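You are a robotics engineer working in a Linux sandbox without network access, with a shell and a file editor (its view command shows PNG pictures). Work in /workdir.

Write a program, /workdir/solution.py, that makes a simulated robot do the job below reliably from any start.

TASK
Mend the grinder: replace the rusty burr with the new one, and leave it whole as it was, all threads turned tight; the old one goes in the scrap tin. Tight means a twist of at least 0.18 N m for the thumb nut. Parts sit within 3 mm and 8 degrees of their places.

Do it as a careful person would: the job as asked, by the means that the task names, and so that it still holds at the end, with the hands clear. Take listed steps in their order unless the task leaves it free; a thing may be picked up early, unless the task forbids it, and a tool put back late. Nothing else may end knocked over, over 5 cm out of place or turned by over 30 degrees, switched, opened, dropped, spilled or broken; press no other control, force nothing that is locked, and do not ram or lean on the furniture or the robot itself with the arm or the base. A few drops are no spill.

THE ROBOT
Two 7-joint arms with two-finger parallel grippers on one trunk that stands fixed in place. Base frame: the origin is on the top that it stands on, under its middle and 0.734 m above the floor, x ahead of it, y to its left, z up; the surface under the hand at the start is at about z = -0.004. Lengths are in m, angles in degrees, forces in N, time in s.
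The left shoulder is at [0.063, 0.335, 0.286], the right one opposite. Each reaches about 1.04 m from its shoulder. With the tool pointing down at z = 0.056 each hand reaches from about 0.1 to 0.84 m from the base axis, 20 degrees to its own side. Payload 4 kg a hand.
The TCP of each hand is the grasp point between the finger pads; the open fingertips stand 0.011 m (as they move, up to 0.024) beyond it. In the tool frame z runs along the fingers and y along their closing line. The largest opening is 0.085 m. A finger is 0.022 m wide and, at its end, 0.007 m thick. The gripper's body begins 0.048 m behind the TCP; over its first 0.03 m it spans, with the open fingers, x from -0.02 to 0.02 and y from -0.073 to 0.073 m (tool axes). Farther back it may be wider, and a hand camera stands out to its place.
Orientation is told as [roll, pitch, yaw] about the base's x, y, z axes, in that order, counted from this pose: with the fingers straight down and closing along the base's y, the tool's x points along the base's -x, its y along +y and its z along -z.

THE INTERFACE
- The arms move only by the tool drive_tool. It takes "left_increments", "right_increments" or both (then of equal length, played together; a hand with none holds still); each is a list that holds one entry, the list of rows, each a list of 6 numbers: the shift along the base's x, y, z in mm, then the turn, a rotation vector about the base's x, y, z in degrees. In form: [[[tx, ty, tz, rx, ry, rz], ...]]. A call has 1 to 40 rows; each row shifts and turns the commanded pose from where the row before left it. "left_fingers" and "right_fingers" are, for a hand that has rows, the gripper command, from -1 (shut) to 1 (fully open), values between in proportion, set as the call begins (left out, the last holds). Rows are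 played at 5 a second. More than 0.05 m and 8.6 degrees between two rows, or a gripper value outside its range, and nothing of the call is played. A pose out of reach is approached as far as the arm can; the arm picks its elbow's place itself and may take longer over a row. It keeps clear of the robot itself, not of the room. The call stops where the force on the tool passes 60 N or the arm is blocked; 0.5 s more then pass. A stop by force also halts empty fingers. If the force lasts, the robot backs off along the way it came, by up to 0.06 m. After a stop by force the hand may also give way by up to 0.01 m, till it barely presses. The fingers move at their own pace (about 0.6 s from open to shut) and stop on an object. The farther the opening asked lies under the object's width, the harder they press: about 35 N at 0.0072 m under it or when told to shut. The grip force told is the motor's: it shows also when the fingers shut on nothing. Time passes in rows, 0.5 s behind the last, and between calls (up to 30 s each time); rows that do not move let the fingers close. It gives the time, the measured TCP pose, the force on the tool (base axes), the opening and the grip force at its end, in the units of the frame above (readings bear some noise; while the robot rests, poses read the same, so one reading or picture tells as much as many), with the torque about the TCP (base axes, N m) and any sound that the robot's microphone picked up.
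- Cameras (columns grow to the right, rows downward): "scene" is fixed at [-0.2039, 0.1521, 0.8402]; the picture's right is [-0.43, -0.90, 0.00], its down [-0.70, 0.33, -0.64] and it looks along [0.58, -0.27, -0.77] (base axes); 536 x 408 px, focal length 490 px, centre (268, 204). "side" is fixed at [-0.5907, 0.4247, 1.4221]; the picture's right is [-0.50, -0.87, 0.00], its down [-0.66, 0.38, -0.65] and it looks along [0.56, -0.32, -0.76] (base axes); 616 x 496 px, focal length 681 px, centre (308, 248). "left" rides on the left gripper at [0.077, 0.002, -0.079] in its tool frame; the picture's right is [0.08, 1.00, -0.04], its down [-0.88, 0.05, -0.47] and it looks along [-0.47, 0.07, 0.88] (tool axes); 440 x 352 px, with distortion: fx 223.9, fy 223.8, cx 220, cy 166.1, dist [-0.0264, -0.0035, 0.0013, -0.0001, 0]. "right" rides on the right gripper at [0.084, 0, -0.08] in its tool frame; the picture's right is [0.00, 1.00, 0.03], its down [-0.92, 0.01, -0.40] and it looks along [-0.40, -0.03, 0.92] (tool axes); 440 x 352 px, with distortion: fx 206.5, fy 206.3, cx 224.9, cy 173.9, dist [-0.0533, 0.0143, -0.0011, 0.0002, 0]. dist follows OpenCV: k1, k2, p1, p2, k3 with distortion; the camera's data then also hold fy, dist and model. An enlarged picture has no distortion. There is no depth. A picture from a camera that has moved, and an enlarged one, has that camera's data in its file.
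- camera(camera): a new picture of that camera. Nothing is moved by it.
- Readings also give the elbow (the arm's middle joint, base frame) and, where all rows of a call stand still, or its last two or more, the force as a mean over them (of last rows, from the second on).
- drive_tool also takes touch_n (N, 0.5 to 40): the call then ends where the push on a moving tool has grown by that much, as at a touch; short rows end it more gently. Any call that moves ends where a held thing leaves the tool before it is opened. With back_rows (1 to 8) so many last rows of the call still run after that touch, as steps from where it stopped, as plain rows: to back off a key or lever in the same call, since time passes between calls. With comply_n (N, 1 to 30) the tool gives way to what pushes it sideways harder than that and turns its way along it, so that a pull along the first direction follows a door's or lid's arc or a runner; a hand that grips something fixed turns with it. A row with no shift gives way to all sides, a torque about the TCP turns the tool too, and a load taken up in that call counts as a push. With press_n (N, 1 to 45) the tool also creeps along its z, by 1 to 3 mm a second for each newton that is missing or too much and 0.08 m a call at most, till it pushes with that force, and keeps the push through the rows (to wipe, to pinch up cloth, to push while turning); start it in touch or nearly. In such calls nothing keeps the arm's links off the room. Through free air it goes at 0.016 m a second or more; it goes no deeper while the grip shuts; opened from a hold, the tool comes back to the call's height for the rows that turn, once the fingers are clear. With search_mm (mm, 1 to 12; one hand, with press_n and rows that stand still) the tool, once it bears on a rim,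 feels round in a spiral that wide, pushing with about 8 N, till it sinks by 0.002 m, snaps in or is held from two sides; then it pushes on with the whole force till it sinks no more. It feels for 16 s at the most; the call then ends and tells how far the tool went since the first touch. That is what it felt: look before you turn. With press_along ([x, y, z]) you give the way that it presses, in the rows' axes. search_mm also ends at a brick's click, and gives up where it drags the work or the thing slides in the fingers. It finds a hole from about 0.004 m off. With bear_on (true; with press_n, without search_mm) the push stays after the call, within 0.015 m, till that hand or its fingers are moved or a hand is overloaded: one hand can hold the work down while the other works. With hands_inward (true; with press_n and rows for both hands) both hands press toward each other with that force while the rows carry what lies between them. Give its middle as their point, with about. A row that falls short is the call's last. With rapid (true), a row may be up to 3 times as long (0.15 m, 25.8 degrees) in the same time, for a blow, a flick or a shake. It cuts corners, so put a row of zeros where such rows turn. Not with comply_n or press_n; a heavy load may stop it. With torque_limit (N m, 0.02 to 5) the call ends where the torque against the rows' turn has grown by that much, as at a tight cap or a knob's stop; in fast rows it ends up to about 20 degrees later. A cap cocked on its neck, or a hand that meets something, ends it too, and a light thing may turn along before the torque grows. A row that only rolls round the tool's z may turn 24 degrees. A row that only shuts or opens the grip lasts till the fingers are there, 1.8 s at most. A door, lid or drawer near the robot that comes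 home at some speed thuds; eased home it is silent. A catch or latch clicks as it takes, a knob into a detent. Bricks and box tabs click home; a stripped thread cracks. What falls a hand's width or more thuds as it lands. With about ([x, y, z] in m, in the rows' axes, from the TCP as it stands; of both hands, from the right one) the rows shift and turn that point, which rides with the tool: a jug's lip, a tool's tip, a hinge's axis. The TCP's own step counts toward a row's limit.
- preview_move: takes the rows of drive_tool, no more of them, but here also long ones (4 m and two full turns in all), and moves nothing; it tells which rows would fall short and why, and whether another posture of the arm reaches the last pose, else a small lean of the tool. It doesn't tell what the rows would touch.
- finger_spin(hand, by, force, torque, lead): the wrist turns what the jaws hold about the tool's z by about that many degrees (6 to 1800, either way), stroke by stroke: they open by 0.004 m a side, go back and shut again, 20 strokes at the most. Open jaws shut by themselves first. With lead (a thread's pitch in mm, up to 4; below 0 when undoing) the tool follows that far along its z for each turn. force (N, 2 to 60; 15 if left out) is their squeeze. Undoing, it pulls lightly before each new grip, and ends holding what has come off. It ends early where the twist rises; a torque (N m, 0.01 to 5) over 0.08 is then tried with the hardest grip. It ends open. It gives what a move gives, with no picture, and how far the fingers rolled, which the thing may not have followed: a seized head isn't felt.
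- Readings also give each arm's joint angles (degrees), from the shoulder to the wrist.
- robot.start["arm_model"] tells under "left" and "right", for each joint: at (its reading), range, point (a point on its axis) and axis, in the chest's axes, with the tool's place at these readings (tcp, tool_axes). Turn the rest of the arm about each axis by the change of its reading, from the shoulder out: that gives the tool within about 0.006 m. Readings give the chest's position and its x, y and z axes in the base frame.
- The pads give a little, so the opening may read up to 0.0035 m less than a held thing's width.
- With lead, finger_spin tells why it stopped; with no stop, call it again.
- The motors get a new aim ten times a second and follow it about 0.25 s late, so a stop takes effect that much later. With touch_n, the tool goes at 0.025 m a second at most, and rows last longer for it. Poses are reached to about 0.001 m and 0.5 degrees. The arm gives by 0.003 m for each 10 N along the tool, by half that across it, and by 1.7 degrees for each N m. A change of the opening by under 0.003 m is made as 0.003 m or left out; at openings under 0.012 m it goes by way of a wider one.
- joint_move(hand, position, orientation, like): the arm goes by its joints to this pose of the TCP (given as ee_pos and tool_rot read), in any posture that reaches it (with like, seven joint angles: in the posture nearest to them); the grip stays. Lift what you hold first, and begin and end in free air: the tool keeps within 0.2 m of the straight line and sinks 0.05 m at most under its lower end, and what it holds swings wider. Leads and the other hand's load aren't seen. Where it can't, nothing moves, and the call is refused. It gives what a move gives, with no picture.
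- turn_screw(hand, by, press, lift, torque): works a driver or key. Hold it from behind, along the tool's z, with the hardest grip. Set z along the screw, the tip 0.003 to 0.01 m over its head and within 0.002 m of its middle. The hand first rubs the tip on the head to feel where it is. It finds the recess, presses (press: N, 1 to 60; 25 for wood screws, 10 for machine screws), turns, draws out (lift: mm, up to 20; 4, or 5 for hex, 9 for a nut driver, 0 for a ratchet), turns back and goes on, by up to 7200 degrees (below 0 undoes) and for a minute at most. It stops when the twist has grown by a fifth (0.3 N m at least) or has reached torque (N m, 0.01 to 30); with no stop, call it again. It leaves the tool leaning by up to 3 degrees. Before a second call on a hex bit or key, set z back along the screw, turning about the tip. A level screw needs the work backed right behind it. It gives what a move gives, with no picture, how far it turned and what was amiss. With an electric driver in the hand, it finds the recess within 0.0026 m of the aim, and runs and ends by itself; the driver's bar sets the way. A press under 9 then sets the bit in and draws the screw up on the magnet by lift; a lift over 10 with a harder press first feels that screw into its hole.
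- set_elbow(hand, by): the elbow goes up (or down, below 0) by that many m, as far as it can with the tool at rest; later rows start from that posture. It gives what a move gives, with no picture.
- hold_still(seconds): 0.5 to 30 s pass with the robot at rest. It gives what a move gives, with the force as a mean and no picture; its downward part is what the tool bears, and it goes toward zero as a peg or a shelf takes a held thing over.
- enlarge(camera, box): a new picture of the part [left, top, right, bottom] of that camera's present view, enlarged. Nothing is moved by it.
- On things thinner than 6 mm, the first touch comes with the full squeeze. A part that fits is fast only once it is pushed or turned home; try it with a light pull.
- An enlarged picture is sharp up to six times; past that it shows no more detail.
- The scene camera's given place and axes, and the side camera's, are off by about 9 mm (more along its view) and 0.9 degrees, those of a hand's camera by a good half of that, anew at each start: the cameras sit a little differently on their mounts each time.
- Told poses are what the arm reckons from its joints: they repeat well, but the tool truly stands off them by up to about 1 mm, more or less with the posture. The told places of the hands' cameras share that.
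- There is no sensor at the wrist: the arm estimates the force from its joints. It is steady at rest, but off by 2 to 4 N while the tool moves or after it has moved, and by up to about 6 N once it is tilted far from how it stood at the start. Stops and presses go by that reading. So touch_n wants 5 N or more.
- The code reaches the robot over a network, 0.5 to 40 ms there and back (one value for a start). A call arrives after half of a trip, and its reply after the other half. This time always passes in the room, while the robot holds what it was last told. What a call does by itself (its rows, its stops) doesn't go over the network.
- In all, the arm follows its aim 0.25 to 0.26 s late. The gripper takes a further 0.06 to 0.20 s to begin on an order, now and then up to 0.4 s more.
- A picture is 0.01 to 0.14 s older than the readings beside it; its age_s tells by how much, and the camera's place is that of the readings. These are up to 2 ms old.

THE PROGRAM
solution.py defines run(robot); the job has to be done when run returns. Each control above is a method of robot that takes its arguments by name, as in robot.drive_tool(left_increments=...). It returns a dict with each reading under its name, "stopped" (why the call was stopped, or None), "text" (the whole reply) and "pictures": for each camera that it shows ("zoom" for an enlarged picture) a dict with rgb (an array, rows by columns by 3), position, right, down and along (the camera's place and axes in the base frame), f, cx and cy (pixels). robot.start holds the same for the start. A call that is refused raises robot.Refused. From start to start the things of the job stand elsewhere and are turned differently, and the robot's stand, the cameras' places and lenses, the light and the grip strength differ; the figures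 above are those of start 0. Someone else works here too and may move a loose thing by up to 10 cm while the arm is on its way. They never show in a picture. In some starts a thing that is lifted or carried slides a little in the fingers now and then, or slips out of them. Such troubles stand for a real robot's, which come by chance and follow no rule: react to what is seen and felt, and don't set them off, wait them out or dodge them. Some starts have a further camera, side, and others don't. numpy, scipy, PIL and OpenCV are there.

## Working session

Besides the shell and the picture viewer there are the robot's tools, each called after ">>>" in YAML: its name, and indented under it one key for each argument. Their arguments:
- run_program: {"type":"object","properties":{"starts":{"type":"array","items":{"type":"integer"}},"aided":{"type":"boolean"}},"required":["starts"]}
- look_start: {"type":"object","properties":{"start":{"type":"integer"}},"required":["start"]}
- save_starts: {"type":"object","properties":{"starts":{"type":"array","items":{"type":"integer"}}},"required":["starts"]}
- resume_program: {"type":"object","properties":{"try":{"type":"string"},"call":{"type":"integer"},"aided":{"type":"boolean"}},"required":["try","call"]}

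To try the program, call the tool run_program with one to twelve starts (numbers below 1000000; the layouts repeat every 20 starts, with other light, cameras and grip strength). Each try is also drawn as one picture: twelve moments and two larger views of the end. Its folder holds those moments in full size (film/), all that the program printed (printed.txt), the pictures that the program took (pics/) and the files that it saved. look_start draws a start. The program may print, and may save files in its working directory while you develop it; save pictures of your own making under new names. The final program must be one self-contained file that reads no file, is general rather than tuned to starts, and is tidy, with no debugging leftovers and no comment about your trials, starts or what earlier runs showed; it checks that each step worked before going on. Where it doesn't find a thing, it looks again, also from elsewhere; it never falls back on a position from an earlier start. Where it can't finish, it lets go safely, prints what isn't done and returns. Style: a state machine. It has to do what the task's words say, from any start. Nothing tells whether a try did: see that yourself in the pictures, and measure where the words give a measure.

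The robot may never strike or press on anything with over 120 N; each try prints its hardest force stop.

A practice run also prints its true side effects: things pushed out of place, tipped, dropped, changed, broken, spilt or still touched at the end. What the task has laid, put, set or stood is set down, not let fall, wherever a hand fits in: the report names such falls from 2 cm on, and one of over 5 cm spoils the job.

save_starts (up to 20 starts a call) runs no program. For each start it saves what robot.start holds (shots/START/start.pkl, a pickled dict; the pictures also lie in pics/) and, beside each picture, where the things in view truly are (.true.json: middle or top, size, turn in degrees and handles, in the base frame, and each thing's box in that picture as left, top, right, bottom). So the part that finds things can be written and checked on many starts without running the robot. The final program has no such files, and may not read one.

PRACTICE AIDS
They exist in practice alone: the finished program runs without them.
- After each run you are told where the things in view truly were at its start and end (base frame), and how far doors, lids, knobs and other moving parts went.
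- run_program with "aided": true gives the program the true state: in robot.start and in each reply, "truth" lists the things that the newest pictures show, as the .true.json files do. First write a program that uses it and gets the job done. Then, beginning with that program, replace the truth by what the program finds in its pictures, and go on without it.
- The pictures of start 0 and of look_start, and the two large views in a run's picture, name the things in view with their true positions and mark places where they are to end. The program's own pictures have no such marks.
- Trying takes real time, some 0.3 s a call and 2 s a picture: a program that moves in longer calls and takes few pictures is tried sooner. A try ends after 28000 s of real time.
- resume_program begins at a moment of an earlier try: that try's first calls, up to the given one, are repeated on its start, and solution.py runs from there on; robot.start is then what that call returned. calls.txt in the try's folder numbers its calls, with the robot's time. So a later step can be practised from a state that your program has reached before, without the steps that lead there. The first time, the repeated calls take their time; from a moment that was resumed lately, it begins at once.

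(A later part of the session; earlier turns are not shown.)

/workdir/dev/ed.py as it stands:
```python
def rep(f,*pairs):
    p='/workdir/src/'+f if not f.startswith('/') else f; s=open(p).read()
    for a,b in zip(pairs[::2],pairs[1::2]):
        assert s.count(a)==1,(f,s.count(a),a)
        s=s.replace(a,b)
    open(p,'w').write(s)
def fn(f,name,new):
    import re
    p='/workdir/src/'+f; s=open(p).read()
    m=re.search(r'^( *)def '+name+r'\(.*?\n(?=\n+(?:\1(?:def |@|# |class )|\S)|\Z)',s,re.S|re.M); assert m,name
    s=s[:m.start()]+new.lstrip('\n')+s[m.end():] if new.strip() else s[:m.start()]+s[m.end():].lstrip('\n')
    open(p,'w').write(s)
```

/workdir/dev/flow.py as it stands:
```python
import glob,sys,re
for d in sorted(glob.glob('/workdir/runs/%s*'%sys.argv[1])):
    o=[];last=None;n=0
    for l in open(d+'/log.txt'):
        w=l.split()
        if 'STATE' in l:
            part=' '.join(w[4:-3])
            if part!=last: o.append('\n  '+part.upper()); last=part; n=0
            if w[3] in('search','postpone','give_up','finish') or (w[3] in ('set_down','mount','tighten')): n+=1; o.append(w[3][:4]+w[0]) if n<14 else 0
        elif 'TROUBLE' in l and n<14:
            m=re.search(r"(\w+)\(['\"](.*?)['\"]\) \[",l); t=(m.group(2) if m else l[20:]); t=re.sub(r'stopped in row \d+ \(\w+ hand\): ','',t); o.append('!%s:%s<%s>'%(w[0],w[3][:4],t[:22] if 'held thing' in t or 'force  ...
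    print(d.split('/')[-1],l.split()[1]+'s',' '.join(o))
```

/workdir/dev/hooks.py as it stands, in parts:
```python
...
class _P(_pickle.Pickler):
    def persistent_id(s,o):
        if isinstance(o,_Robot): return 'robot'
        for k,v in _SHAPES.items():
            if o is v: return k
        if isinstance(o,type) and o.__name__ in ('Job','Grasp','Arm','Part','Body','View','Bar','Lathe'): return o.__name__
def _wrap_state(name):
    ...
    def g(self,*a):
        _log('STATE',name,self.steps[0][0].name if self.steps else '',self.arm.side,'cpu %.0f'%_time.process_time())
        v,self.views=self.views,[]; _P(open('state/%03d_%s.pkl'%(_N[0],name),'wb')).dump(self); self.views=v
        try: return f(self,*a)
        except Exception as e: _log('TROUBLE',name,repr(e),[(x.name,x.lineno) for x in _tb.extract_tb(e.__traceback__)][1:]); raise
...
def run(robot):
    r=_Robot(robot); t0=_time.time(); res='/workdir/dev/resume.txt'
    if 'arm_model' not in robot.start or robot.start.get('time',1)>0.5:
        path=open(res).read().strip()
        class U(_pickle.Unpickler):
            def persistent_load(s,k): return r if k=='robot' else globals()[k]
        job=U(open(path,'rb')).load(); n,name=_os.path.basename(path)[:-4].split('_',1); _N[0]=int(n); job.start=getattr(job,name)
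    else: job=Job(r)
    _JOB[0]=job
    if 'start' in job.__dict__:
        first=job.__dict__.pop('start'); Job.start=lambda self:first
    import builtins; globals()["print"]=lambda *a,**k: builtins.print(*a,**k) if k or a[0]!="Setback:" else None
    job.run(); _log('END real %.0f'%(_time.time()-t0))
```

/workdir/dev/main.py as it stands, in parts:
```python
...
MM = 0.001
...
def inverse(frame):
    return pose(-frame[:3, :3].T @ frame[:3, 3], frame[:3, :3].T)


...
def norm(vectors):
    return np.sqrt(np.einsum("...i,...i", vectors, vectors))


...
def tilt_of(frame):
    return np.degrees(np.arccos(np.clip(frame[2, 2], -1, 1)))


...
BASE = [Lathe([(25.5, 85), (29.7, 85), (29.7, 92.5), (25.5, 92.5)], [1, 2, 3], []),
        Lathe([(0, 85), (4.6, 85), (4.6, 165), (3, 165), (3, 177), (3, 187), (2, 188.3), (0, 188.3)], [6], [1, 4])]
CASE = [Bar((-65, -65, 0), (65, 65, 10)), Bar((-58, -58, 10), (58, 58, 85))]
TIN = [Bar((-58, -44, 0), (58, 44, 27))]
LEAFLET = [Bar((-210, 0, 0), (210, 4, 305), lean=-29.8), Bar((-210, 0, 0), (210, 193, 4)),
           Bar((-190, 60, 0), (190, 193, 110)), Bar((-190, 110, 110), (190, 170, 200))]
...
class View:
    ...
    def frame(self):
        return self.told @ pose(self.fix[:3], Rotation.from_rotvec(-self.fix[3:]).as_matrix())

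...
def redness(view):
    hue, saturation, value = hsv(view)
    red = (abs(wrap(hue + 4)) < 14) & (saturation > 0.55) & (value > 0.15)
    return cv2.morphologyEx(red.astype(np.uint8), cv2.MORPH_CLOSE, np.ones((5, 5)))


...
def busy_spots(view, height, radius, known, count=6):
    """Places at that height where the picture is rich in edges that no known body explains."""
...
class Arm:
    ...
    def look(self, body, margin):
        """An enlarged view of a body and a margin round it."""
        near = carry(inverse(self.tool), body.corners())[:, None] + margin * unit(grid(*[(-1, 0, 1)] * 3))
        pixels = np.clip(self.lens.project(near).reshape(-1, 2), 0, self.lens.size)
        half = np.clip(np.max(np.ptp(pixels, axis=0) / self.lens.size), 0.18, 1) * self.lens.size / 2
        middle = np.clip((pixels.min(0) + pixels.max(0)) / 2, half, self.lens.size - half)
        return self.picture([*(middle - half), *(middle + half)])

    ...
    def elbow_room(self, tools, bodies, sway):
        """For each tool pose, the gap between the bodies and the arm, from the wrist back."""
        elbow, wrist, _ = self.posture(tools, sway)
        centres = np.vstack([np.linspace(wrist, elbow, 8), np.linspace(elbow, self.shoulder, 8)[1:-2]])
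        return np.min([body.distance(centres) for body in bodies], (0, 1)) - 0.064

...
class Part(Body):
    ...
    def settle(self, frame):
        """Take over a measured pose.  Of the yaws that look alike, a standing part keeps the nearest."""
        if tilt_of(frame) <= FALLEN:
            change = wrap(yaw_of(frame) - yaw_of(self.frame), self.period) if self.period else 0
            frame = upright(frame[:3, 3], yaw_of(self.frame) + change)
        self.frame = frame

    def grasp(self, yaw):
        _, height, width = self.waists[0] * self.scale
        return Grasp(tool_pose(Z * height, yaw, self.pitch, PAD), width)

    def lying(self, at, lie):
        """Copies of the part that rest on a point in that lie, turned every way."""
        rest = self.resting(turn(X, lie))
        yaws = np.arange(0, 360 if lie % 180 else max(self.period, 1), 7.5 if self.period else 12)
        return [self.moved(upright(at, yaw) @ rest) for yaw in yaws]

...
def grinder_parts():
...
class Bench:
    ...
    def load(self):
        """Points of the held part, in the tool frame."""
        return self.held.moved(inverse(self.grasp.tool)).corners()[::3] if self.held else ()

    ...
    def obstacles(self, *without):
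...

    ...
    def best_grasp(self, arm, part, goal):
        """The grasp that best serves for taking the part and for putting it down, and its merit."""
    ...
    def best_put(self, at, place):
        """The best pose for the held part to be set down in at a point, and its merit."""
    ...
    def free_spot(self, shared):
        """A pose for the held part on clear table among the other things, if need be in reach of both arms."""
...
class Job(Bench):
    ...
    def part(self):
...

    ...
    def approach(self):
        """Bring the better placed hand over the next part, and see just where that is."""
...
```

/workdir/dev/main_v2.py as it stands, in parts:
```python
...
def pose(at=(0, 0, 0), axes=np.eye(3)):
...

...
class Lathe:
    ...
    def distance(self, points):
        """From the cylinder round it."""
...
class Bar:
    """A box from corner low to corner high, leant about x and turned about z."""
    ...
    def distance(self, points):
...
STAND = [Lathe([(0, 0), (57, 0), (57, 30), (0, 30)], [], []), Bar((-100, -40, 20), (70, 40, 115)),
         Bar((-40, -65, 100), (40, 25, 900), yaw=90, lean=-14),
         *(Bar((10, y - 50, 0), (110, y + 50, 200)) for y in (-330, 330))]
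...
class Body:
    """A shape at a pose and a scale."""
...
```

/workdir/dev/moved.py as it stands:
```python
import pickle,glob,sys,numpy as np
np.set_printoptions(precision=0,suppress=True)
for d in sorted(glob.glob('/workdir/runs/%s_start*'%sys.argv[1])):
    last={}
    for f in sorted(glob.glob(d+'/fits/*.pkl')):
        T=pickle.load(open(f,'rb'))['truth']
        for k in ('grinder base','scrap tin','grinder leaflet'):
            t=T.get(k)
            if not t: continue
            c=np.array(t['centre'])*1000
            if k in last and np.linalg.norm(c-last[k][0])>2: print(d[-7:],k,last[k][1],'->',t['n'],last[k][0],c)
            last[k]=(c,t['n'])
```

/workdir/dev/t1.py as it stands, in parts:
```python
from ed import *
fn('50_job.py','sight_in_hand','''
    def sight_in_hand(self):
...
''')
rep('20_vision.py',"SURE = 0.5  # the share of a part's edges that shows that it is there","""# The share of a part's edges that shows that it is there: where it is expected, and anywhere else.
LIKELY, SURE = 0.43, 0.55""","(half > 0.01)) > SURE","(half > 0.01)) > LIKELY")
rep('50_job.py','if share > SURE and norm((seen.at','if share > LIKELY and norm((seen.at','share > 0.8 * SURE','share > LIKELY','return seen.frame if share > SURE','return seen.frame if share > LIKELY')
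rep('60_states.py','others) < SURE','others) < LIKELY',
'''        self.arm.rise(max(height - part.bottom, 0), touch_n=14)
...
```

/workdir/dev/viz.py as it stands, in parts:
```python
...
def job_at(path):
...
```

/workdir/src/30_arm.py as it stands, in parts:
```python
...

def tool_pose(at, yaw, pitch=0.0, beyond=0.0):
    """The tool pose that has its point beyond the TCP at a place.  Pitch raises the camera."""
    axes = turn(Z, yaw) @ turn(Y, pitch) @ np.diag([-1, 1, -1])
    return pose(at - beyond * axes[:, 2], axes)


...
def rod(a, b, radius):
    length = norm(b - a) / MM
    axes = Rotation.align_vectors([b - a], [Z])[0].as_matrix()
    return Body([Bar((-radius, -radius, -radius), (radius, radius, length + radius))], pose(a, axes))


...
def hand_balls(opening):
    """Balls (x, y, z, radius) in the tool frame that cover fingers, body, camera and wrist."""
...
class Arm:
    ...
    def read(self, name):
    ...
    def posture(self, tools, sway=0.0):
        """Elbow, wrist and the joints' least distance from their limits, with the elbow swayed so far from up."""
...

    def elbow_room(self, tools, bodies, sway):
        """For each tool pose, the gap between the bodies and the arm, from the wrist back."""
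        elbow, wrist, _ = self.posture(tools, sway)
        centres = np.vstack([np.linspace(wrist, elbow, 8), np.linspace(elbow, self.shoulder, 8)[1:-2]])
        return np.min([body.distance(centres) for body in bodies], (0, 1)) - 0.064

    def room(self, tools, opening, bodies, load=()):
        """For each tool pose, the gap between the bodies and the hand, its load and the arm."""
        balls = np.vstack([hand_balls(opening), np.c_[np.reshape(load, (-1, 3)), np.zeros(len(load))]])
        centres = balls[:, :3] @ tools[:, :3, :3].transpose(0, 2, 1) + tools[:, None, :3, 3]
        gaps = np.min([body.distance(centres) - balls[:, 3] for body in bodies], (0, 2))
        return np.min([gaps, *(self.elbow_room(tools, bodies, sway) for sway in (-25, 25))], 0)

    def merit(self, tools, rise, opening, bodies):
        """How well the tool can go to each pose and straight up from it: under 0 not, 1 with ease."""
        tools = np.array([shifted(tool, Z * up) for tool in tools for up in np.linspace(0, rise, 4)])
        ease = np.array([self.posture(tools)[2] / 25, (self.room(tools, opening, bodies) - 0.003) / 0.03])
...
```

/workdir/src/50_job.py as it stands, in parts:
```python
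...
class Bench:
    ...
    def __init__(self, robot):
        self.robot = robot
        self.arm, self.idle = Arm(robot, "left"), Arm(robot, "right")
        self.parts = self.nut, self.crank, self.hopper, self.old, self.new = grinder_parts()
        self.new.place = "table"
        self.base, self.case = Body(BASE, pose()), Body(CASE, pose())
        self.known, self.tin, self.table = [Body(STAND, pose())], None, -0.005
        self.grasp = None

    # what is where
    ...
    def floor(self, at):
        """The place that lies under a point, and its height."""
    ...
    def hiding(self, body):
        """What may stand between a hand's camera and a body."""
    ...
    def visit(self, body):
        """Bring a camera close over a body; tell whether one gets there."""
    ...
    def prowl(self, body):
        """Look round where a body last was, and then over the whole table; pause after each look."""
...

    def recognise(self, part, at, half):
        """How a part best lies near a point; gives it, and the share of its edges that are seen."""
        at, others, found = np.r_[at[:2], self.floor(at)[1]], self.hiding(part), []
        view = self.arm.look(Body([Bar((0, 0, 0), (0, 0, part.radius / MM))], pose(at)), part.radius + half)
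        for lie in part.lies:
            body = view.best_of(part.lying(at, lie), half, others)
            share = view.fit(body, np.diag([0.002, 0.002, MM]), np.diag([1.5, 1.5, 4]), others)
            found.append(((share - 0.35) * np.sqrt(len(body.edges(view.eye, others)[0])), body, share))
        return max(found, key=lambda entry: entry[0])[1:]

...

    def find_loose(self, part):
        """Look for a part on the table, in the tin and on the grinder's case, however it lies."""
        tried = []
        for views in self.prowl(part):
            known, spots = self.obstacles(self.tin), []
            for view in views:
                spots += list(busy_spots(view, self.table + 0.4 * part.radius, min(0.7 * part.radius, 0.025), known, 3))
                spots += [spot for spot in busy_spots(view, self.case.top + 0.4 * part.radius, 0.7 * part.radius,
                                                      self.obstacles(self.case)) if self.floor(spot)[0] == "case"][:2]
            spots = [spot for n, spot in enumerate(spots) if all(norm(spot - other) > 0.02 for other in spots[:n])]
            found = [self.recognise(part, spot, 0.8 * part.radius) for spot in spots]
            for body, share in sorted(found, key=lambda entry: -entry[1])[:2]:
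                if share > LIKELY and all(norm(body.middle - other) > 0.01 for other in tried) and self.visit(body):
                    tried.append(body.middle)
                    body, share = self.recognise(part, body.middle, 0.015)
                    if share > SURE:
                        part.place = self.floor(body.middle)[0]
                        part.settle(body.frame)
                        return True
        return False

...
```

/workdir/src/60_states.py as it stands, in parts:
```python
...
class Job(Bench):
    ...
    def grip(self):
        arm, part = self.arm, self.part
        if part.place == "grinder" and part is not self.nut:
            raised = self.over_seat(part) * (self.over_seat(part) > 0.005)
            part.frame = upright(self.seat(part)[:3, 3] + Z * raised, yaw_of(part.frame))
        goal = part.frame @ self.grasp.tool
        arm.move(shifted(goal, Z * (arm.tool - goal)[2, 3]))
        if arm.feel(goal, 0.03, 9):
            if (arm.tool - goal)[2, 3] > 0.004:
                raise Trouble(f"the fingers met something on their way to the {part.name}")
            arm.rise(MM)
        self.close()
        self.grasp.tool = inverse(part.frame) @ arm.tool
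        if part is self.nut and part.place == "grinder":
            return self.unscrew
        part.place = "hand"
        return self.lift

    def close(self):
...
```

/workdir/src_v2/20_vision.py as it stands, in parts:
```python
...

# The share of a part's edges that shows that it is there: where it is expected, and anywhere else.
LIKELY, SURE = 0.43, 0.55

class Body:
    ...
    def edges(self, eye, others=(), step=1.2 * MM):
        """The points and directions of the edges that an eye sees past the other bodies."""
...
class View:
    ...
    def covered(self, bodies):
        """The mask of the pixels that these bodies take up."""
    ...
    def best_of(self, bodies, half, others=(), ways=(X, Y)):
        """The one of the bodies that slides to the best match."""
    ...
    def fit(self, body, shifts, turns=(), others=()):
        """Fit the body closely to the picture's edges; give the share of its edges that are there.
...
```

```bash
cd /workdir/dev && ls ../shots | tr '\n' ' '; ls; python - <<'E'
from viz import *
import main_v2 as old, time
def oj(path):
    class U(pickle.Unpickler):
        def persistent_load(s,k): return None if k=='robot' else getattr(old,k)
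    return U(open(path,'rb')).load()
def upd(j,m):
    for p,q in zip(j.parts,m.grinder_parts()):
        for k,v in q.__dict__.items(): p.__dict__.setdefault(k,v)
    return j
import main
for d in sorted(glob.glob('/workdir/runs/02[12]_start*')):
    o=[]
    for f in sorted(glob.glob(d+'/state/*approach.pkl'))[:9]:
        j,k=upd(job_at(f),main),upd(oj(f),old)
        if j.part.place=='lost': continue
        a,b=[max(x.best_grasp(arm,x.part,x.goal)[1] for arm in (x.arm,x.idle)) for x in (j,k)]
        o.append('%.2f'%a+('(%.2f)'%b if abs(a-b)>.08 else ''))
    print(d[-8:],*o)
j=job_at('/workdir/runs/023_start15/state/127_set_down.pkl'); print(tilt_of(j.grasp.rest)); f=j.free_spot(False); print(f[:3,3], j.best_put(np.r_[f[:2,3],j.table],'table')[1])
E
```

```text
0 1 10 11 12 13 14 15 16 17 18 19 2 3 4 5 6 7 8 9 __pycache__
build.py
cal0.py
close.py
ed.py
flow.py
hooks.py
iksim.py
inhand.py
layouts.pkl
lg.sh
main.py
main_v2.py
mode.txt
moved.py
near.py
ringfit.py
sumry.sh
swiv.py
t1.py
t2.py
viz.py
xlib.py
1_start0 1.08 1.08 1.08 1.02 0.19(0.74) 0.36(0.61) 0.22(0.68) 1.03 1.03
1_start1 1.09 1.09 1.08 0.23(0.68) 0.90 0.90 0.90 0.14(1.00) -1.62(1.05)
1_start2 1.09 1.09 1.08 0.88(1.05) 0.64(1.05) 0.53(1.08) 1.08 0.49(0.69) 0.80
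1_start3 1.06 1.06 0.93 0.63(1.09) 1.00 0.76(1.10) 0.94 1.07 1.00
1_start4 1.10 -0.00 -0.00 -0.00 -0.00 -0.00 -0.00 -0.00 -0.00
1_start5 -0.40(0.95) -0.48(0.38) -0.60(0.99) 0.24 0.19 0.02(1.00) 0.02(0.40) 0.02(0.94) -0.35(0.93)
1_start6 1.08 1.06 0.97 0.51(0.73) 0.04(0.82) 0.90 0.90 0.90 0.90
1_start7 1.08 1.08 1.07 1.07 1.06 0.61(0.83) 1.08 0.59(0.69) 1.07
_start10 1.09 1.09 1.08 1.05 1.09 1.07 0.25(0.96) 0.55(0.95)
_start11 1.08 1.08 1.01 0.04(0.92) -0.03(0.64) 0.20 0.64
2_start8 1.07 1.07 0.90
2_start9 1.10 1.10 1.09 0.32(0.83) 0.32(0.83) 1.07 1.03 1.08
90.0
[0.06 0.16 0.01] 0.026651166890850647
```

```bash
cd /workdir/dev && cat >> viz.py <<'E'
def upd(j):
    for p,q in zip(j.parts,grinder_parts()):
        for k,v in q.__dict__.items(): p.__dict__.setdefault(k,v)
    return j
def bname(b): return getattr(b,'name',None) or next((k for k in 'STAND LEAFLET TIN CASE BASE'.split() if getattr(_m,k) is b.shape),'idle')
E
python - <<'E'
from viz import *
for r,i in (('021_start0',4),('021_start1',3),('021_start1',8),('021_start2',5),('021_start5',0),('021_start6',4),('022_start10',6),('022_start11',3),('022_start9',3)):
    j=upd(job_at(sorted(glob.glob('/workdir/runs/'+r+'/state/*approach.pkl'))[i]))
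    arm=max((j.arm,j.idle),key=lambda a:j.best_grasp(a,j.part,j.goal)[1]); g,m=j.best_grasp(arm,j.part,j.goal); T=(j.part.frame@g.tool)[None]
    print(r,arm.side,j.part.name,j.part.at,'%.2f'%m,sorted((round(float(arm.elbow_room(T,[b],s)[0]),3),bname(b),s) for b in j.obstacles() for s in (-25,0,25))[:3])
E
```

```text
021_start0 right rusty burr [ 0.2  -0.01  0.08] 0.19 [(0.121, 'STAND', -25), (0.121, 'STAND', 25), (0.128, 'STAND', 0)]
021_start1 right rusty burr [0.25 0.03 0.09] 0.23 [(0.121, 'STAND', -25), (0.121, 'STAND', 25), (0.128, 'STAND', 0)]
021_start1 right hopper [ 0.03  0.19 -0.  ] -1.62 [(-0.045, 'STAND', -25), (0.026, 'idle', -25), (0.026, 'idle', 0)]
021_start2 right new burr [ 0.41 -0.28 -0.01] 0.53 [(0.079, 'LEAFLET', -25), (0.105, 'STAND', 25), (0.108, 'STAND', -25)]
021_start5 right thumb nut [0.05 0.19 0.17] -0.40 [(-0.009, 'STAND', -25), (0.026, 'idle', -25), (0.026, 'idle', 0)]
021_start6 right new burr [ 0.11 -0.17 -0.01] 0.04 [(0.109, 'BASE', -25), (0.109, 'BASE', 0), (0.109, 'BASE', 25)]
022_start10 right crank [ 0.15  0.11 -0.01] 0.25 [(0.01, 'STAND', -25), (0.104, 'STAND', 25), (0.108, 'STAND', 0)]
022_start11 right rusty burr [ 0.24 -0.04  0.08] 0.04 [(0.121, 'STAND', -25), (0.121, 'STAND', 25), (0.128, 'LEAFLET', -25)]
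022_start9 left rusty burr [0.48 0.17 0.08] 0.32 [(0.119, 'STAND', -25), (0.119, 'STAND', 25), (0.125, 'STAND', 0)]
```

```bash
cd /workdir/dev && python - <<'E'
from ed import rep, fn
fn('30_arm.py','elbow_room','''
    def elbow_room(self, tools, bodies, sway):
        """For each tool pose, the gap between the swayed arm and the things that the robot does not dodge itself."""
        elbow, wrist, _ = self.posture(tools, sway)
        centres = np.vstack([np.linspace(wrist, elbow, 8), np.linspace(elbow, self.shoulder, 8)[1:-2]])
        gaps = [body.distance(centres).min(0) - 0.064 for body in bodies if not isinstance(body, Limb)]
        return np.min([np.ones(len(tools)), *gaps], 0)
''')
fn('30_arm.py','room','''
    def room(self, tools, opening, bodies, load=()):
        """For each tool pose, the gap between the bodies and the hand, its load and the arm."""
        elbow, wrist, _ = self.posture(tools)
        balls = np.vstack([hand_balls(opening), np.c_[np.reshape(load, (-1, 3)), np.zeros(len(load))]])
        centres = np.hstack([balls[:, :3] @ tools[:, :3, :3].transpose(0, 2, 1) + tools[:, None, :3, 3],
                             np.linspace(wrist, elbow, 7, axis=1)])
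        gaps = np.min([body.distance(centres) - np.r_[balls[:, 3], [0.052] * 7] for body in bodies], (0, 2))
        return np.min([gaps, *(self.elbow_room(tools, bodies, sway) for sway in (-25, 25))], 0)
''')
rep('30_arm.py','''def tool_pose(''','''class Limb(Body):
    """A part of the robot itself."""


def tool_pose(''','return Body([Bar((-radius, -radius, -radius)','return Limb([Bar((-radius, -radius, -radius)')
rep('50_job.py','[Body(STAND, pose())]','[Limb(STAND, pose())]')
rep('/workdir/dev/hooks.py',"('Job','Grasp',","('Job','Limb','Grasp',")
rep('/workdir/dev/viz.py',"def upd(j):\n","def upd(j):\n    j.known[0]=Limb(STAND,pose())\n")
E
python build.py;  python - <<'E'
from viz import *
import main_v2 as old, time
def oj(path):
    class U(pickle.Unpickler):
        def persistent_load(s,k): return None if k=='robot' else getattr(old,k)
    j=U(open(path,'rb')).load()
    for p,q in zip(j.parts,old.grinder_parts()):
        for k,v in q.__dict__.items(): p.__dict__.setdefault(k,v)
    return j
for d in sorted(glob.glob('/workdir/runs/02[12]_start*')):
    o=[]
    for f in sorted(glob.glob(d+'/state/*approach.pkl'))[:9]:
        j,k=upd(job_at(f)),oj(f)
        if j.part.place=='lost': continue
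        a,b=[max(x.best_grasp(arm,x.part,x.goal)[1] for arm in (x.arm,x.idle)) for x in (j,k)]
        if abs(a-b)>.08: o.append('%.2f(%.2f)'%(a,b))
    if o: print(d[-8:],*o)
j=upd(job_at('/workdir/runs/023_start15/state/127_set_down.pkl')); print(tilt_of(j.grasp.rest),tilt_of(j.part.frame),j.arm.read('tool_rot')); f=j.free_spot(False); print(f[:3,3], j.best_put(np.r_[f[:2,3],j.table],'table')[1],180-tilt_of(f@j.grasp.tool))
print([(bname(b),b.at) for b in j.known],j.arm.side)
E
```

```text
1_start2 0.88(1.05)
1_start3 0.88(1.10)
1_start7 0.64(0.83)
90.0 179.84007145351381 [  0.7 -28.5 145.3]
[0.06 0.16 0.01] 0.026651166890850647 61.529102649104445
[('STAND', array([0., 0., 0.])), ('LEAFLET', array([ 0.38,  0.08, -0.01])), ('TIN', array([ 0.17, -0.2 , -0.01])), ('BASE', array([ 0.23, -0.02, -0.01])), ('CASE', array([ 0.23, -0.02, -0.01])), ('thumb nut', array([0.07, 0.15, 0.01])), ('crank', array([ 0.23, -0.02,  0.15])), ('hopper', array([ 0.23, -0.02,  0.08])), ('rusty burr', array([ 0.23, -0.02,  0.08])), ('new burr', array([ 0.19,  0.22, -0.01]))] right
```

```bash
cd /workdir/dev && python - <<'E'
from ed import rep, fn
fn('50_job.py','recognise','''
    def recognise(self, part, at, half, lies):
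        """How a part best lies near a point; gives it, and the share of its edges that are seen."""
        at, others, found = np.r_[at[:2], self.floor(at)[1]], self.hiding(part), []
        view = self.arm.look(Body([Bar((0, 0, 0), (0, 0, part.radius / MM))], pose(at)), part.radius + half)
        red = redness(view)
        for lie in lies:
            body = view.best_of(part.lying(at, lie), half, others)
            share = view.fit(body, np.diag([0.002, 0.002, MM]), np.diag([1.5, 1.5, 4]), others)
            outline = view.covered([body])
            share *= (red & outline).sum() < 0.45 * outline.sum()  # else these are the tin's edges
            found.append(((share - FAINT) * np.sqrt(len(body.edges(view.eye, others)[0])), body, share))
        return max(found, key=lambda entry: entry[0])[1:]
''')
fn('50_job.py','find_loose','''
    def odd_spots(self, views, radius):
        """Places on the table, in the tin and on the grinder's case where something of that size may lie."""
        spots = []
        for view in views:
            on_case = busy_spots(view, self.case.top + 0.4 * radius, 0.7 * radius, self.obstacles(self.case))
            spots += [*busy_spots(view, self.table + 0.4 * radius, min(0.7 * radius, 0.025), self.obstacles(self.tin), 3),
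                      *[spot for spot in on_case if self.floor(spot)[0] == "case"][:2]]
        return [spot for n, spot in enumerate(spots) if all(norm(spot - other) > 0.02 for other in spots[:n])]

    def find_loose(self, part):
        """Look for a part, whether it stands, lies or leans on something.  Likely spots are visited once."""
        for views in self.prowl(part):
            found = [self.recognise(part, spot, 0.8 * part.radius, part.lies)
                     for spot in self.odd_spots(views, part.radius)]
            for guess, promise in sorted(found, key=lambda entry: -entry[1])[:3]:
                if promise > FAINT and all(norm(guess.middle - spot) > 0.015 for spot in self.visited) and self.visit(guess):
                    self.visited.append(guess.middle)
                    for lies in (part.lies, range(5, 360, 20)):
                        body, share = self.recognise(part, guess.middle, 0.015, lies)
                        if share > SURE:
                            part.place = self.floor(body.middle)[0]
                            part.settle(body.frame)
                            return True
        self.visited.clear()
        return False
''')
rep('50_job.py','        self.grasp = None\n','        self.grasp, self.visited = None, []\n')
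rep('60_states.py','''        self.close()
        self.grasp.tool = inverse(part.frame) @ arm.tool
''','''        self.close()
        self.visited.clear()
        self.grasp.tool = inverse(part.frame) @ arm.tool
''')
rep('20_vision.py','''# The share of a part's edges that shows that it is there: where it is expected, and anywhere else.
LIKELY, SURE = 0.43, 0.55''','''# Shares of a part's edges: worth a closer look, enough where it is expected, and enough anywhere else.
FAINT, LIKELY, SURE = 0.35, 0.43, 0.55''')
rep('/workdir/dev/viz.py',"def upd(j):\n","def upd(j):\n    j.visited=[]\n")
rep('/workdir/dev/hooks.py',"job.start=getattr(job,name)","job.start=getattr(job,name); job.known[0]=Limb(STAND,pose()); job.visited=[]; job.setbacks=job.effort=0")
E
python build.py hooks.py; echo none > mode.txt; echo /workdir/runs/023_start12/state/489_mount.pkl > resume.txt; ls ../runs/023_start12/state | grep -E '^(488|489|490)'; grep -nE '^ *(488|489|490|491)\b' ../runs/023_start12/calls.txt; head -4 ../runs/023_start12/calls.txt
```

```text
488_lift.pkl
490_mount.pkl
488:488 876.6 s drive_tool
489:489 876.6 s enlarge
490:490 880.4 s drive_tool
491:491 881.3 s drive_tool
1 2.3 s drive_tool
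2 3.4 s drive_tool
3 10.3 s drive_tool
4 10.3 s enlarge
```

```bash
cd /workdir/dev && echo /workdir/runs/023_start12/state/490_mount.pkl > resume.txt
```

```text
(no output)
```

>>> resume_program:
  try: "023_start12"
  call: 489
  aided: true

```text
start 12: the program ran to its end; ended at 896 s after 82 calls; force stops 2, the hardest at 93 N; side effects: none; picture: runs/024_start12/film.png
truly, at the start (base frame, m): grinder base middle [0.188, -0.133, 0.093], turned -104.0 degrees; burr middle [0.193, 0.151, 0.018], turned -75.0 degrees; brass hopper middle [0.188, -0.133, 0.123], turned -104.0 degrees; grinder crank middle [0.178, -0.173, 0.177], turned -104.0 degrees; thumb nut middle [0.188, -0.133, 0.185], turned 68.0 degrees; rusty burr middle [0.188, -0.133, 0.102], turned -104.0 degrees; scrap top [0.226, -0.319, 0.002], turned -86.0 degrees; grinder leaflet middle [0.489, -0.087, 0.131], turned -76.0 degrees; scrap tin middle [0.226, -0.319, 0.011], turned -86.0 degrees
truly, at the end (base frame, m): grinder base middle [0.227, -0.168, 0.093], turned -70.0 degrees; burr middle [0.193, 0.151, 0.018], turned -75.0 degrees; brass hopper middle [0.227, -0.168, 0.123], turned -72.0 degrees; grinder crank middle [0.241, -0.207, 0.178], turned -70.0 degrees; thumb nut middle [0.369, -0.197, 0.007], turned -38.0 degrees; rusty burr middle [0.228, -0.168, 0.102], turned -77.0 degrees; scrap top [0.226, -0.319, 0.002], turned -86.0 degrees; grinder leaflet middle [0.428, 0.12, 0.131], turned -121.0 degrees; scrap tin middle [0.226, -0.319, 0.011], turned -86.0 degrees
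Not done: new burr to the grinder; hopper to the grinder; crank to the grinder; thumb nut to the grinder
```

```bash
cd /workdir && grep -v ' fit ' runs/024_start12/log.txt | sed -E "s/ +/ /g; s/\[ /[/g; s/ \]/]/g; s/,//g; s/F \[[^]]*\] Mz [-0-9.]+//" | cut -c1-250 | head -8; grep -E 'leant|passe' runs/024_start12/log.txt | cut -c1-30,130-330 | head -5; python - <<'E'
import pickle,glob
f=sorted(glob.glob('/workdir/runs/024_start12/fits/*.pkl'))
if f:
    T=pickle.load(open(f[0],'rb'))['truth']; print(f[0],{k:v['centre'] for k,v in T.items() if 'centre' in v})
E
```

```text
490 0 STATE mount new burr right cpu 1
491 815 . drive r 25 [576.2 -6.2 377.8] [-10.4 17.2 -86.2]  w 0.0 36.0 q [20 55 -26 8 2 118 60] ['right hand out of reach approached as far as the arm can: row 2 (row 2: joint 6 at its end (1 is at the shoulder); short by 0.009 m and 0.0 degrees)' 's
492 820 . joint r 0 [199.4 -599.8 430.2] [-0.1 0.2 117.3]  w 0.0 36.3 q [-54 -1 8 85 0 95 0] ['stops so far: 2 the hardest at 93 N']
493 822 . drive r 8 [262.5 -553. 410.] [0.2 3.4 119.5]  w 0.0 35.9 q [-47 -4 0 91 1 89 -13] ['stops so far: 2 the hardest at 93 N']
494 824 . drive r 8 [317.7 -478.1 386.4] [-0.1 7.3 121.9]  w 0.0 35.6 q [-39 -6 -11 98 2 81 -30] ['stops so far: 2 the hardest at 93 N']
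495 826 . drive r 8 [347.2 -391.2 362.7] [-0.2 11.8 124.5]  w 0.0 36.2 q [-31 -8 -23 104 5 75 -48] ['stops so far: 2 the hardest at 93 N']
496 828 . drive r 8 [348.5 -299.9 338.2] [0.0 15.7 127.1]  w 0.0 36.4 q [-24 -8 -39 108 9 72 -70] ['stops so far: 2 the hardest at 93 N']
497 830 . drive r 8 [322.1 -214.8 314.9] [-0.1 19.8 129.3]  w 0.0 36.5 q [-20 -3 -60 110 17 72 -96] ['stops so far: 2 the hardest at 93 N']
/workdir/runs/024_start12/fits/501.pkl {'grinder base': [0.227, -0.168, 0.093], 'burr': [0.193, 0.151, 0.018], 'brass hopper': [0.227, -0.168, 0.123], 'grinder crank': [0.241, -0.207, 0.178], 'thumb nut': [0.369, -0.197, 0.007], 'rusty burr': [0.228, -0.168, 0.102], 'grinder leaflet': [0.428, 0.12, 0.131], 'scrap tin': [0.226, -0.319, 0.011]}
```

>>> run_program:
  starts: [16,17,18,19,25,26,28,31]
  aided: true

```text
start 16: the program ran to its end; ended at 738 s after 409 calls; force stops 0; side effects: none; picture: runs/025_start16/film.png
truly, at the start (base frame, m): grinder base middle [0.169, -0.081, 0.086], turned -127.0 degrees; burr middle [0.201, 0.167, 0.013], turned -63.0 degrees; brass hopper middle [0.169, -0.081, 0.115], turned -127.0 degrees; grinder crank middle [0.145, -0.113, 0.169], turned -127.0 degrees; thumb nut middle [0.169, -0.081, 0.174], turned -127.0 degrees; rusty burr middle [0.169, -0.081, 0.095], turned -127.0 degrees; scrap top [0.186, -0.269, -0.002], turned -74.0 degrees; grinder leaflet middle [0.487, 0.024, 0.127], turned -106.0 degrees
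truly, at the end (base frame, m): grinder base middle [0.169, -0.082, 0.086], turned -125.0 degrees; burr middle [0.169, -0.082, 0.095], turned 88.0 degrees; brass hopper middle [0.169, -0.082, 0.115], turned -126.0 degrees; grinder crank middle [0.145, -0.113, 0.169], turned -128.0 degrees; thumb nut middle [0.169, -0.082, 0.174], turned 34.0 degrees; rusty burr middle [0.185, -0.269, 0.017], turned -96.0 degrees; scrap top [0.186, -0.269, -0.002], turned -74.0 degrees
The grinder is mended.

start 17: the program ran to its end; ended at 734 s after 405 calls; force stops 0; side effects: none; picture: runs/025_start17/film.png
truly, at the start (base frame, m): grinder base middle [0.21, -0.077, 0.093], turned -97.0 degrees; burr middle [0.207, 0.181, 0.016], turned -76.0 degrees; brass hopper middle [0.21, -0.077, 0.125], turned -97.0 degrees; grinder crank middle [0.205, -0.119, 0.18], turned -97.0 degrees; thumb nut middle [0.21, -0.077, 0.189], turned -22.0 degrees; rusty burr middle [0.21, -0.077, 0.104], turned -97.0 degrees; scrap top [0.205, -0.25, 0.001], turned -78.0 degrees; grinder leaflet middle [0.427, 0.031, 0.129], turned -99.0 degrees; scrap tin middle [0.205, -0.25, 0.01], turned -78.0 degrees
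truly, at the end (base frame, m): grinder base middle [0.21, -0.077, 0.093], turned -97.0 degrees; burr middle [0.21, -0.078, 0.104], turned 74.0 degrees; brass hopper middle [0.21, -0.078, 0.125], turned -98.0 degrees; grinder crank middle [0.203, -0.118, 0.182], turned -99.0 degrees; thumb nut middle [0.21, -0.077, 0.187], turned 73.0 degrees; rusty burr middle [0.203, -0.25, 0.021], turned -96.0 degrees; scrap top [0.205, -0.25, 0.001], turned -78.0 degrees
The grinder is mended.

start 18: the program ran to its end; ended at 1087 s after 786 calls; force stops 0; side effects: none; picture: runs/025_start18/film.png
truly, at the start (base frame, m): grinder base middle [0.054, -0.188, 0.081], turned -104.0 degrees; burr middle [0.234, 0.109, 0.009], turned -106.0 degrees; brass hopper middle [0.054, -0.188, 0.11], turned -104.0 degrees; grinder crank middle [0.044, -0.226, 0.162], turned -104.0 degrees; thumb nut middle [0.054, -0.188, 0.169], turned 168.0 degrees; rusty burr middle [0.054, -0.188, 0.09], turned -104.0 degrees; scrap top [0.222, -0.338, -0.006], turned -83.0 degrees; grinder leaflet middle [0.468, -0.098, 0.123], turned -107.0 degrees; scrap tin middle [0.222, -0.338, 0.003], turned -83.0 degrees
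truly, at the end (base frame, m): grinder base middle [0.054, -0.189, 0.081], turned -104.0 degrees; burr middle [0.054, -0.189, 0.09], turned -106.0 degrees; brass hopper middle [0.054, -0.189, 0.11], turned -103.0 degrees; grinder crank middle [0.044, -0.226, 0.163], turned -105.0 degrees; thumb nut middle [0.054, -0.189, 0.168], turned -109.0 degrees; rusty burr middle [0.222, -0.338, 0.013], turned -90.0 degrees; scrap top [0.222, -0.338, -0.006], turned -83.0 degrees
The grinder is mended.

start 19: the program ran to its end; ended at 800 s after 429 calls; force stops 0; side effects: none; picture: runs/025_start19/film.png
truly, at the start (base frame, m): grinder base middle [0.204, -0.018, 0.091], turned -48.0 degrees; burr middle [0.18, 0.234, 0.015], turned -104.0 degrees; brass hopper middle [0.204, -0.018, 0.122], turned -48.0 degrees; grinder crank middle [0.231, -0.049, 0.179], turned -48.0 degrees; thumb nut middle [0.204, -0.018, 0.184], turned -48.0 degrees; rusty burr middle [0.204, -0.018, 0.101], turned -48.0 degrees; scrap top [0.166, -0.192, 0.0], turned -88.0 degrees; grinder leaflet middle [0.423, -0.035, 0.128], turned -91.0 degrees; scrap tin middle [0.166, -0.192, 0.01], turned -88.0 degrees
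truly, at the end (base frame, m): grinder base middle [0.204, -0.019, 0.091], turned -48.0 degrees; burr middle [0.203, -0.018, 0.101], turned -135.0 degrees; brass hopper middle [0.204, -0.018, 0.122], turned -49.0 degrees; grinder crank middle [0.23, -0.05, 0.179], turned -50.0 degrees; thumb nut middle [0.204, -0.019, 0.184], turned 71.0 degrees; rusty burr middle [0.165, -0.192, 0.02], turned -75.0 degrees; scrap top [0.166, -0.192, 0.0], turned -88.0 degrees
The grinder is mended.

start 25: the program ran to its end; ended at 837 s after 659 calls; force stops 0; side effects: none; picture: runs/025_start25/film.png
truly, at the start (base frame, m): grinder base middle [0.055, 0.193, 0.088], turned -77.0 degrees; burr middle [0.163, 0.274, 0.013], turned -90.0 degrees; brass hopper middle [0.055, 0.193, 0.118], turned -77.0 degrees; grinder crank middle [0.064, 0.154, 0.173], turned -77.0 degrees; thumb nut middle [0.055, 0.193, 0.179], turned -77.0 degrees; rusty burr middle [0.055, 0.193, 0.097], turned -77.0 degrees; scrap top [0.147, -0.106, -0.002], turned -108.0 degrees; grinder leaflet middle [0.458, 0.008, 0.126], turned -87.0 degrees; scrap tin middle [0.147, -0.106, 0.008], turned -108.0 degrees
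truly, at the end (base frame, m): grinder base middle [0.055, 0.194, 0.088], turned -77.0 degrees; burr middle [0.056, 0.193, 0.097], turned -60.0 degrees; brass hopper middle [0.056, 0.194, 0.118], turned -78.0 degrees; grinder crank middle [0.064, 0.154, 0.173], turned -78.0 degrees; thumb nut middle [0.055, 0.194, 0.179], turned -103.0 degrees; rusty burr middle [0.147, -0.105, 0.017], turned -46.0 degrees; scrap top [0.147, -0.106, -0.002], turned -108.0 degrees
The grinder is mended.

start 26: the program ran to its end; ended at 787 s after 433 calls; force stops 0; side effects: none; picture: runs/025_start26/film.png
truly, at the start (base frame, m): grinder base middle [0.211, -0.025, 0.087], turned 63.0 degrees; burr middle [0.114, -0.172, 0.013], turned 104.0 degrees; brass hopper middle [0.211, -0.025, 0.118], turned 63.0 degrees; grinder crank middle [0.23, 0.01, 0.173], turned 63.0 degrees; thumb nut middle [0.211, -0.025, 0.178], turned 63.0 degrees; rusty burr middle [0.211, -0.025, 0.097], turned 63.0 degrees; scrap top [0.022, 0.195, -0.002], turned 63.0 degrees
truly, at the end (base frame, m): grinder base middle [0.211, -0.026, 0.087], turned 63.0 degrees; burr middle [0.211, -0.026, 0.097], turned 105.0 degrees; brass hopper middle [0.211, -0.026, 0.118], turned 62.0 degrees; grinder crank middle [0.23, 0.009, 0.173], turned 61.0 degrees; thumb nut middle [0.211, -0.026, 0.178], turned 23.0 degrees; rusty burr middle [0.022, 0.196, 0.017], turned 81.0 degrees; scrap top [0.022, 0.195, -0.002], turned 63.0 degrees
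The grinder is mended.

start 28: the program ran to its end; ended at 809 s after 465 calls; force stops 0; side effects: none; picture: runs/025_start28/film.png
truly, at the start (base frame, m): grinder base middle [0.35, -0.223, 0.089], turned 31.0 degrees; burr middle [0.262, -0.068, 0.015], turned 5.0 degrees; brass hopper middle [0.35, -0.223, 0.119], turned 31.0 degrees; grinder crank middle [0.385, -0.202, 0.171], turned 31.0 degrees; thumb nut middle [0.35, -0.223, 0.179], turned 92.0 degrees; rusty burr middle [0.35, -0.223, 0.098], turned 31.0 degrees; scrap top [0.73, -0.093, 0.001], turned 19.0 degrees; grinder leaflet middle [0.415, 0.194, 0.129], turned 15.0 degrees
truly, at the end (base frame, m): grinder base middle [0.35, -0.222, 0.089], turned 31.0 degrees; burr middle [0.349, -0.222, 0.098], turned -132.0 degrees; brass hopper middle [0.349, -0.222, 0.119], turned 32.0 degrees; grinder crank middle [0.384, -0.203, 0.173], turned 29.0 degrees; thumb nut middle [0.35, -0.222, 0.178], turned 33.0 degrees; rusty burr middle [0.731, -0.095, 0.019], turned -16.0 degrees; scrap top [0.73, -0.093, 0.001], turned 19.0 degrees
The grinder is mended.

start 31: the program ran to its end; ended at 707 s after 399 calls; force stops 0; side effects: none; picture: runs/025_start31/film.png
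truly, at the start (base frame, m): grinder base middle [0.235, -0.039, 0.094], turned -75.0 degrees; burr middle [0.179, 0.259, 0.017], turned -89.0 degrees; brass hopper middle [0.235, -0.039, 0.126], turned -75.0 degrees; grinder crank middle [0.246, -0.08, 0.18], turned -75.0 degrees; thumb nut middle [0.235, -0.039, 0.19], turned -87.0 degrees; rusty burr middle [0.235, -0.039, 0.104], turned -75.0 degrees; scrap top [0.165, -0.207, 0.001], turned -97.0 degrees; grinder leaflet middle [0.485, -0.001, 0.13], turned -109.0 degrees; scrap tin middle [0.165, -0.207, 0.01], turned -97.0 degrees
truly, at the end (base frame, m): grinder base middle [0.235, -0.039, 0.094], turned -75.0 degrees; burr middle [0.236, -0.04, 0.104], turned 121.0 degrees; brass hopper middle [0.236, -0.04, 0.126], turned -75.0 degrees; grinder crank middle [0.245, -0.08, 0.182], turned -76.0 degrees; thumb nut middle [0.235, -0.039, 0.188], turned -117.0 degrees; rusty burr middle [0.165, -0.207, 0.021], turned -120.0 degrees; scrap top [0.165, -0.207, 0.001], turned -97.0 degrees
The grinder is mended.
```

```bash
cd /workdir; python dev/flow.py 025 | tr -d '\n' | sed 's/025_/\n025_/g; s/  */ /g' | cut -c1-1200; echo; python dev/moved.py 025; grep -l leant runs/025*/log.txt
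```

```text
025_start16 738s THUMB NUT set_115 CRANK set_132 HOPPER set_148 RUSTY BURR set_194 NEW BURR moun232 HOPPER moun258 CRANK moun276 THUMB NUT moun298 tigh386 fini400
025_start17 734s THUMB NUT set_111 CRANK set_127 HOPPER set_145 RUSTY BURR set_194 NEW BURR moun231 HOPPER moun257 CRANK moun280 THUMB NUT moun298 tigh388 fini396
025_start18 1087s THUMB NUT !66:meas<the hand did not follow> set_308 CRANK set_333 HOPPER set_353 RUSTY BURR set_369 NEW BURR moun391 HOPPER !409:grip<the fingers missed the hopper> sear415 moun437 CRANK moun455 THUMB NUT moun479 tigh768 fini776
025_start19 800s THUMB NUT !107:unsc<the hand did not follow> set_136 CRANK set_152 HOPPER set_168 RUSTY BURR set_221 NEW BURR moun258 HOPPER moun284 CRANK moun306 THUMB NUT moun328 tigh409 fini420
025_start25 837s THUMB NUT set_245 CRANK set_263 HOPPER set_281 RUSTY BURR set_297 NEW BURR moun323 HOPPER moun345 CRANK moun363 THUMB NUT moun386 tigh642 fini650
025_start26 787s THUMB NUT set_119 CRANK set_136 HOPPER set_159 RUSTY BURR set_180 NEW BURR moun230 HOPPER moun267 CRANK moun289 THUMB NUT moun310 tigh407 fini424
025_start28 809s THUMB NUT set_118 CRANK set_134 HOPPER set_150 RUSTY BURR set_166 !167:set_<the held thing left th> sear170 set_193 set_213 NEW BURR moun231 HOPPER moun251 CRANK moun269 !283:chec<the crank does not sit in its place> moun295 !307:chec<the crank does not sit in its place> set_319 moun334 THUMB NUT moun356 tigh445 fini456
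025_start31 707s THUMB NUT set_105 CRANK set_121 HOPPER set_139 RUSTY BURR set_190 NEW BURR moun227 HOPPER moun253 CRANK moun276 THUMB NUT moun294 tigh379 fini390
```

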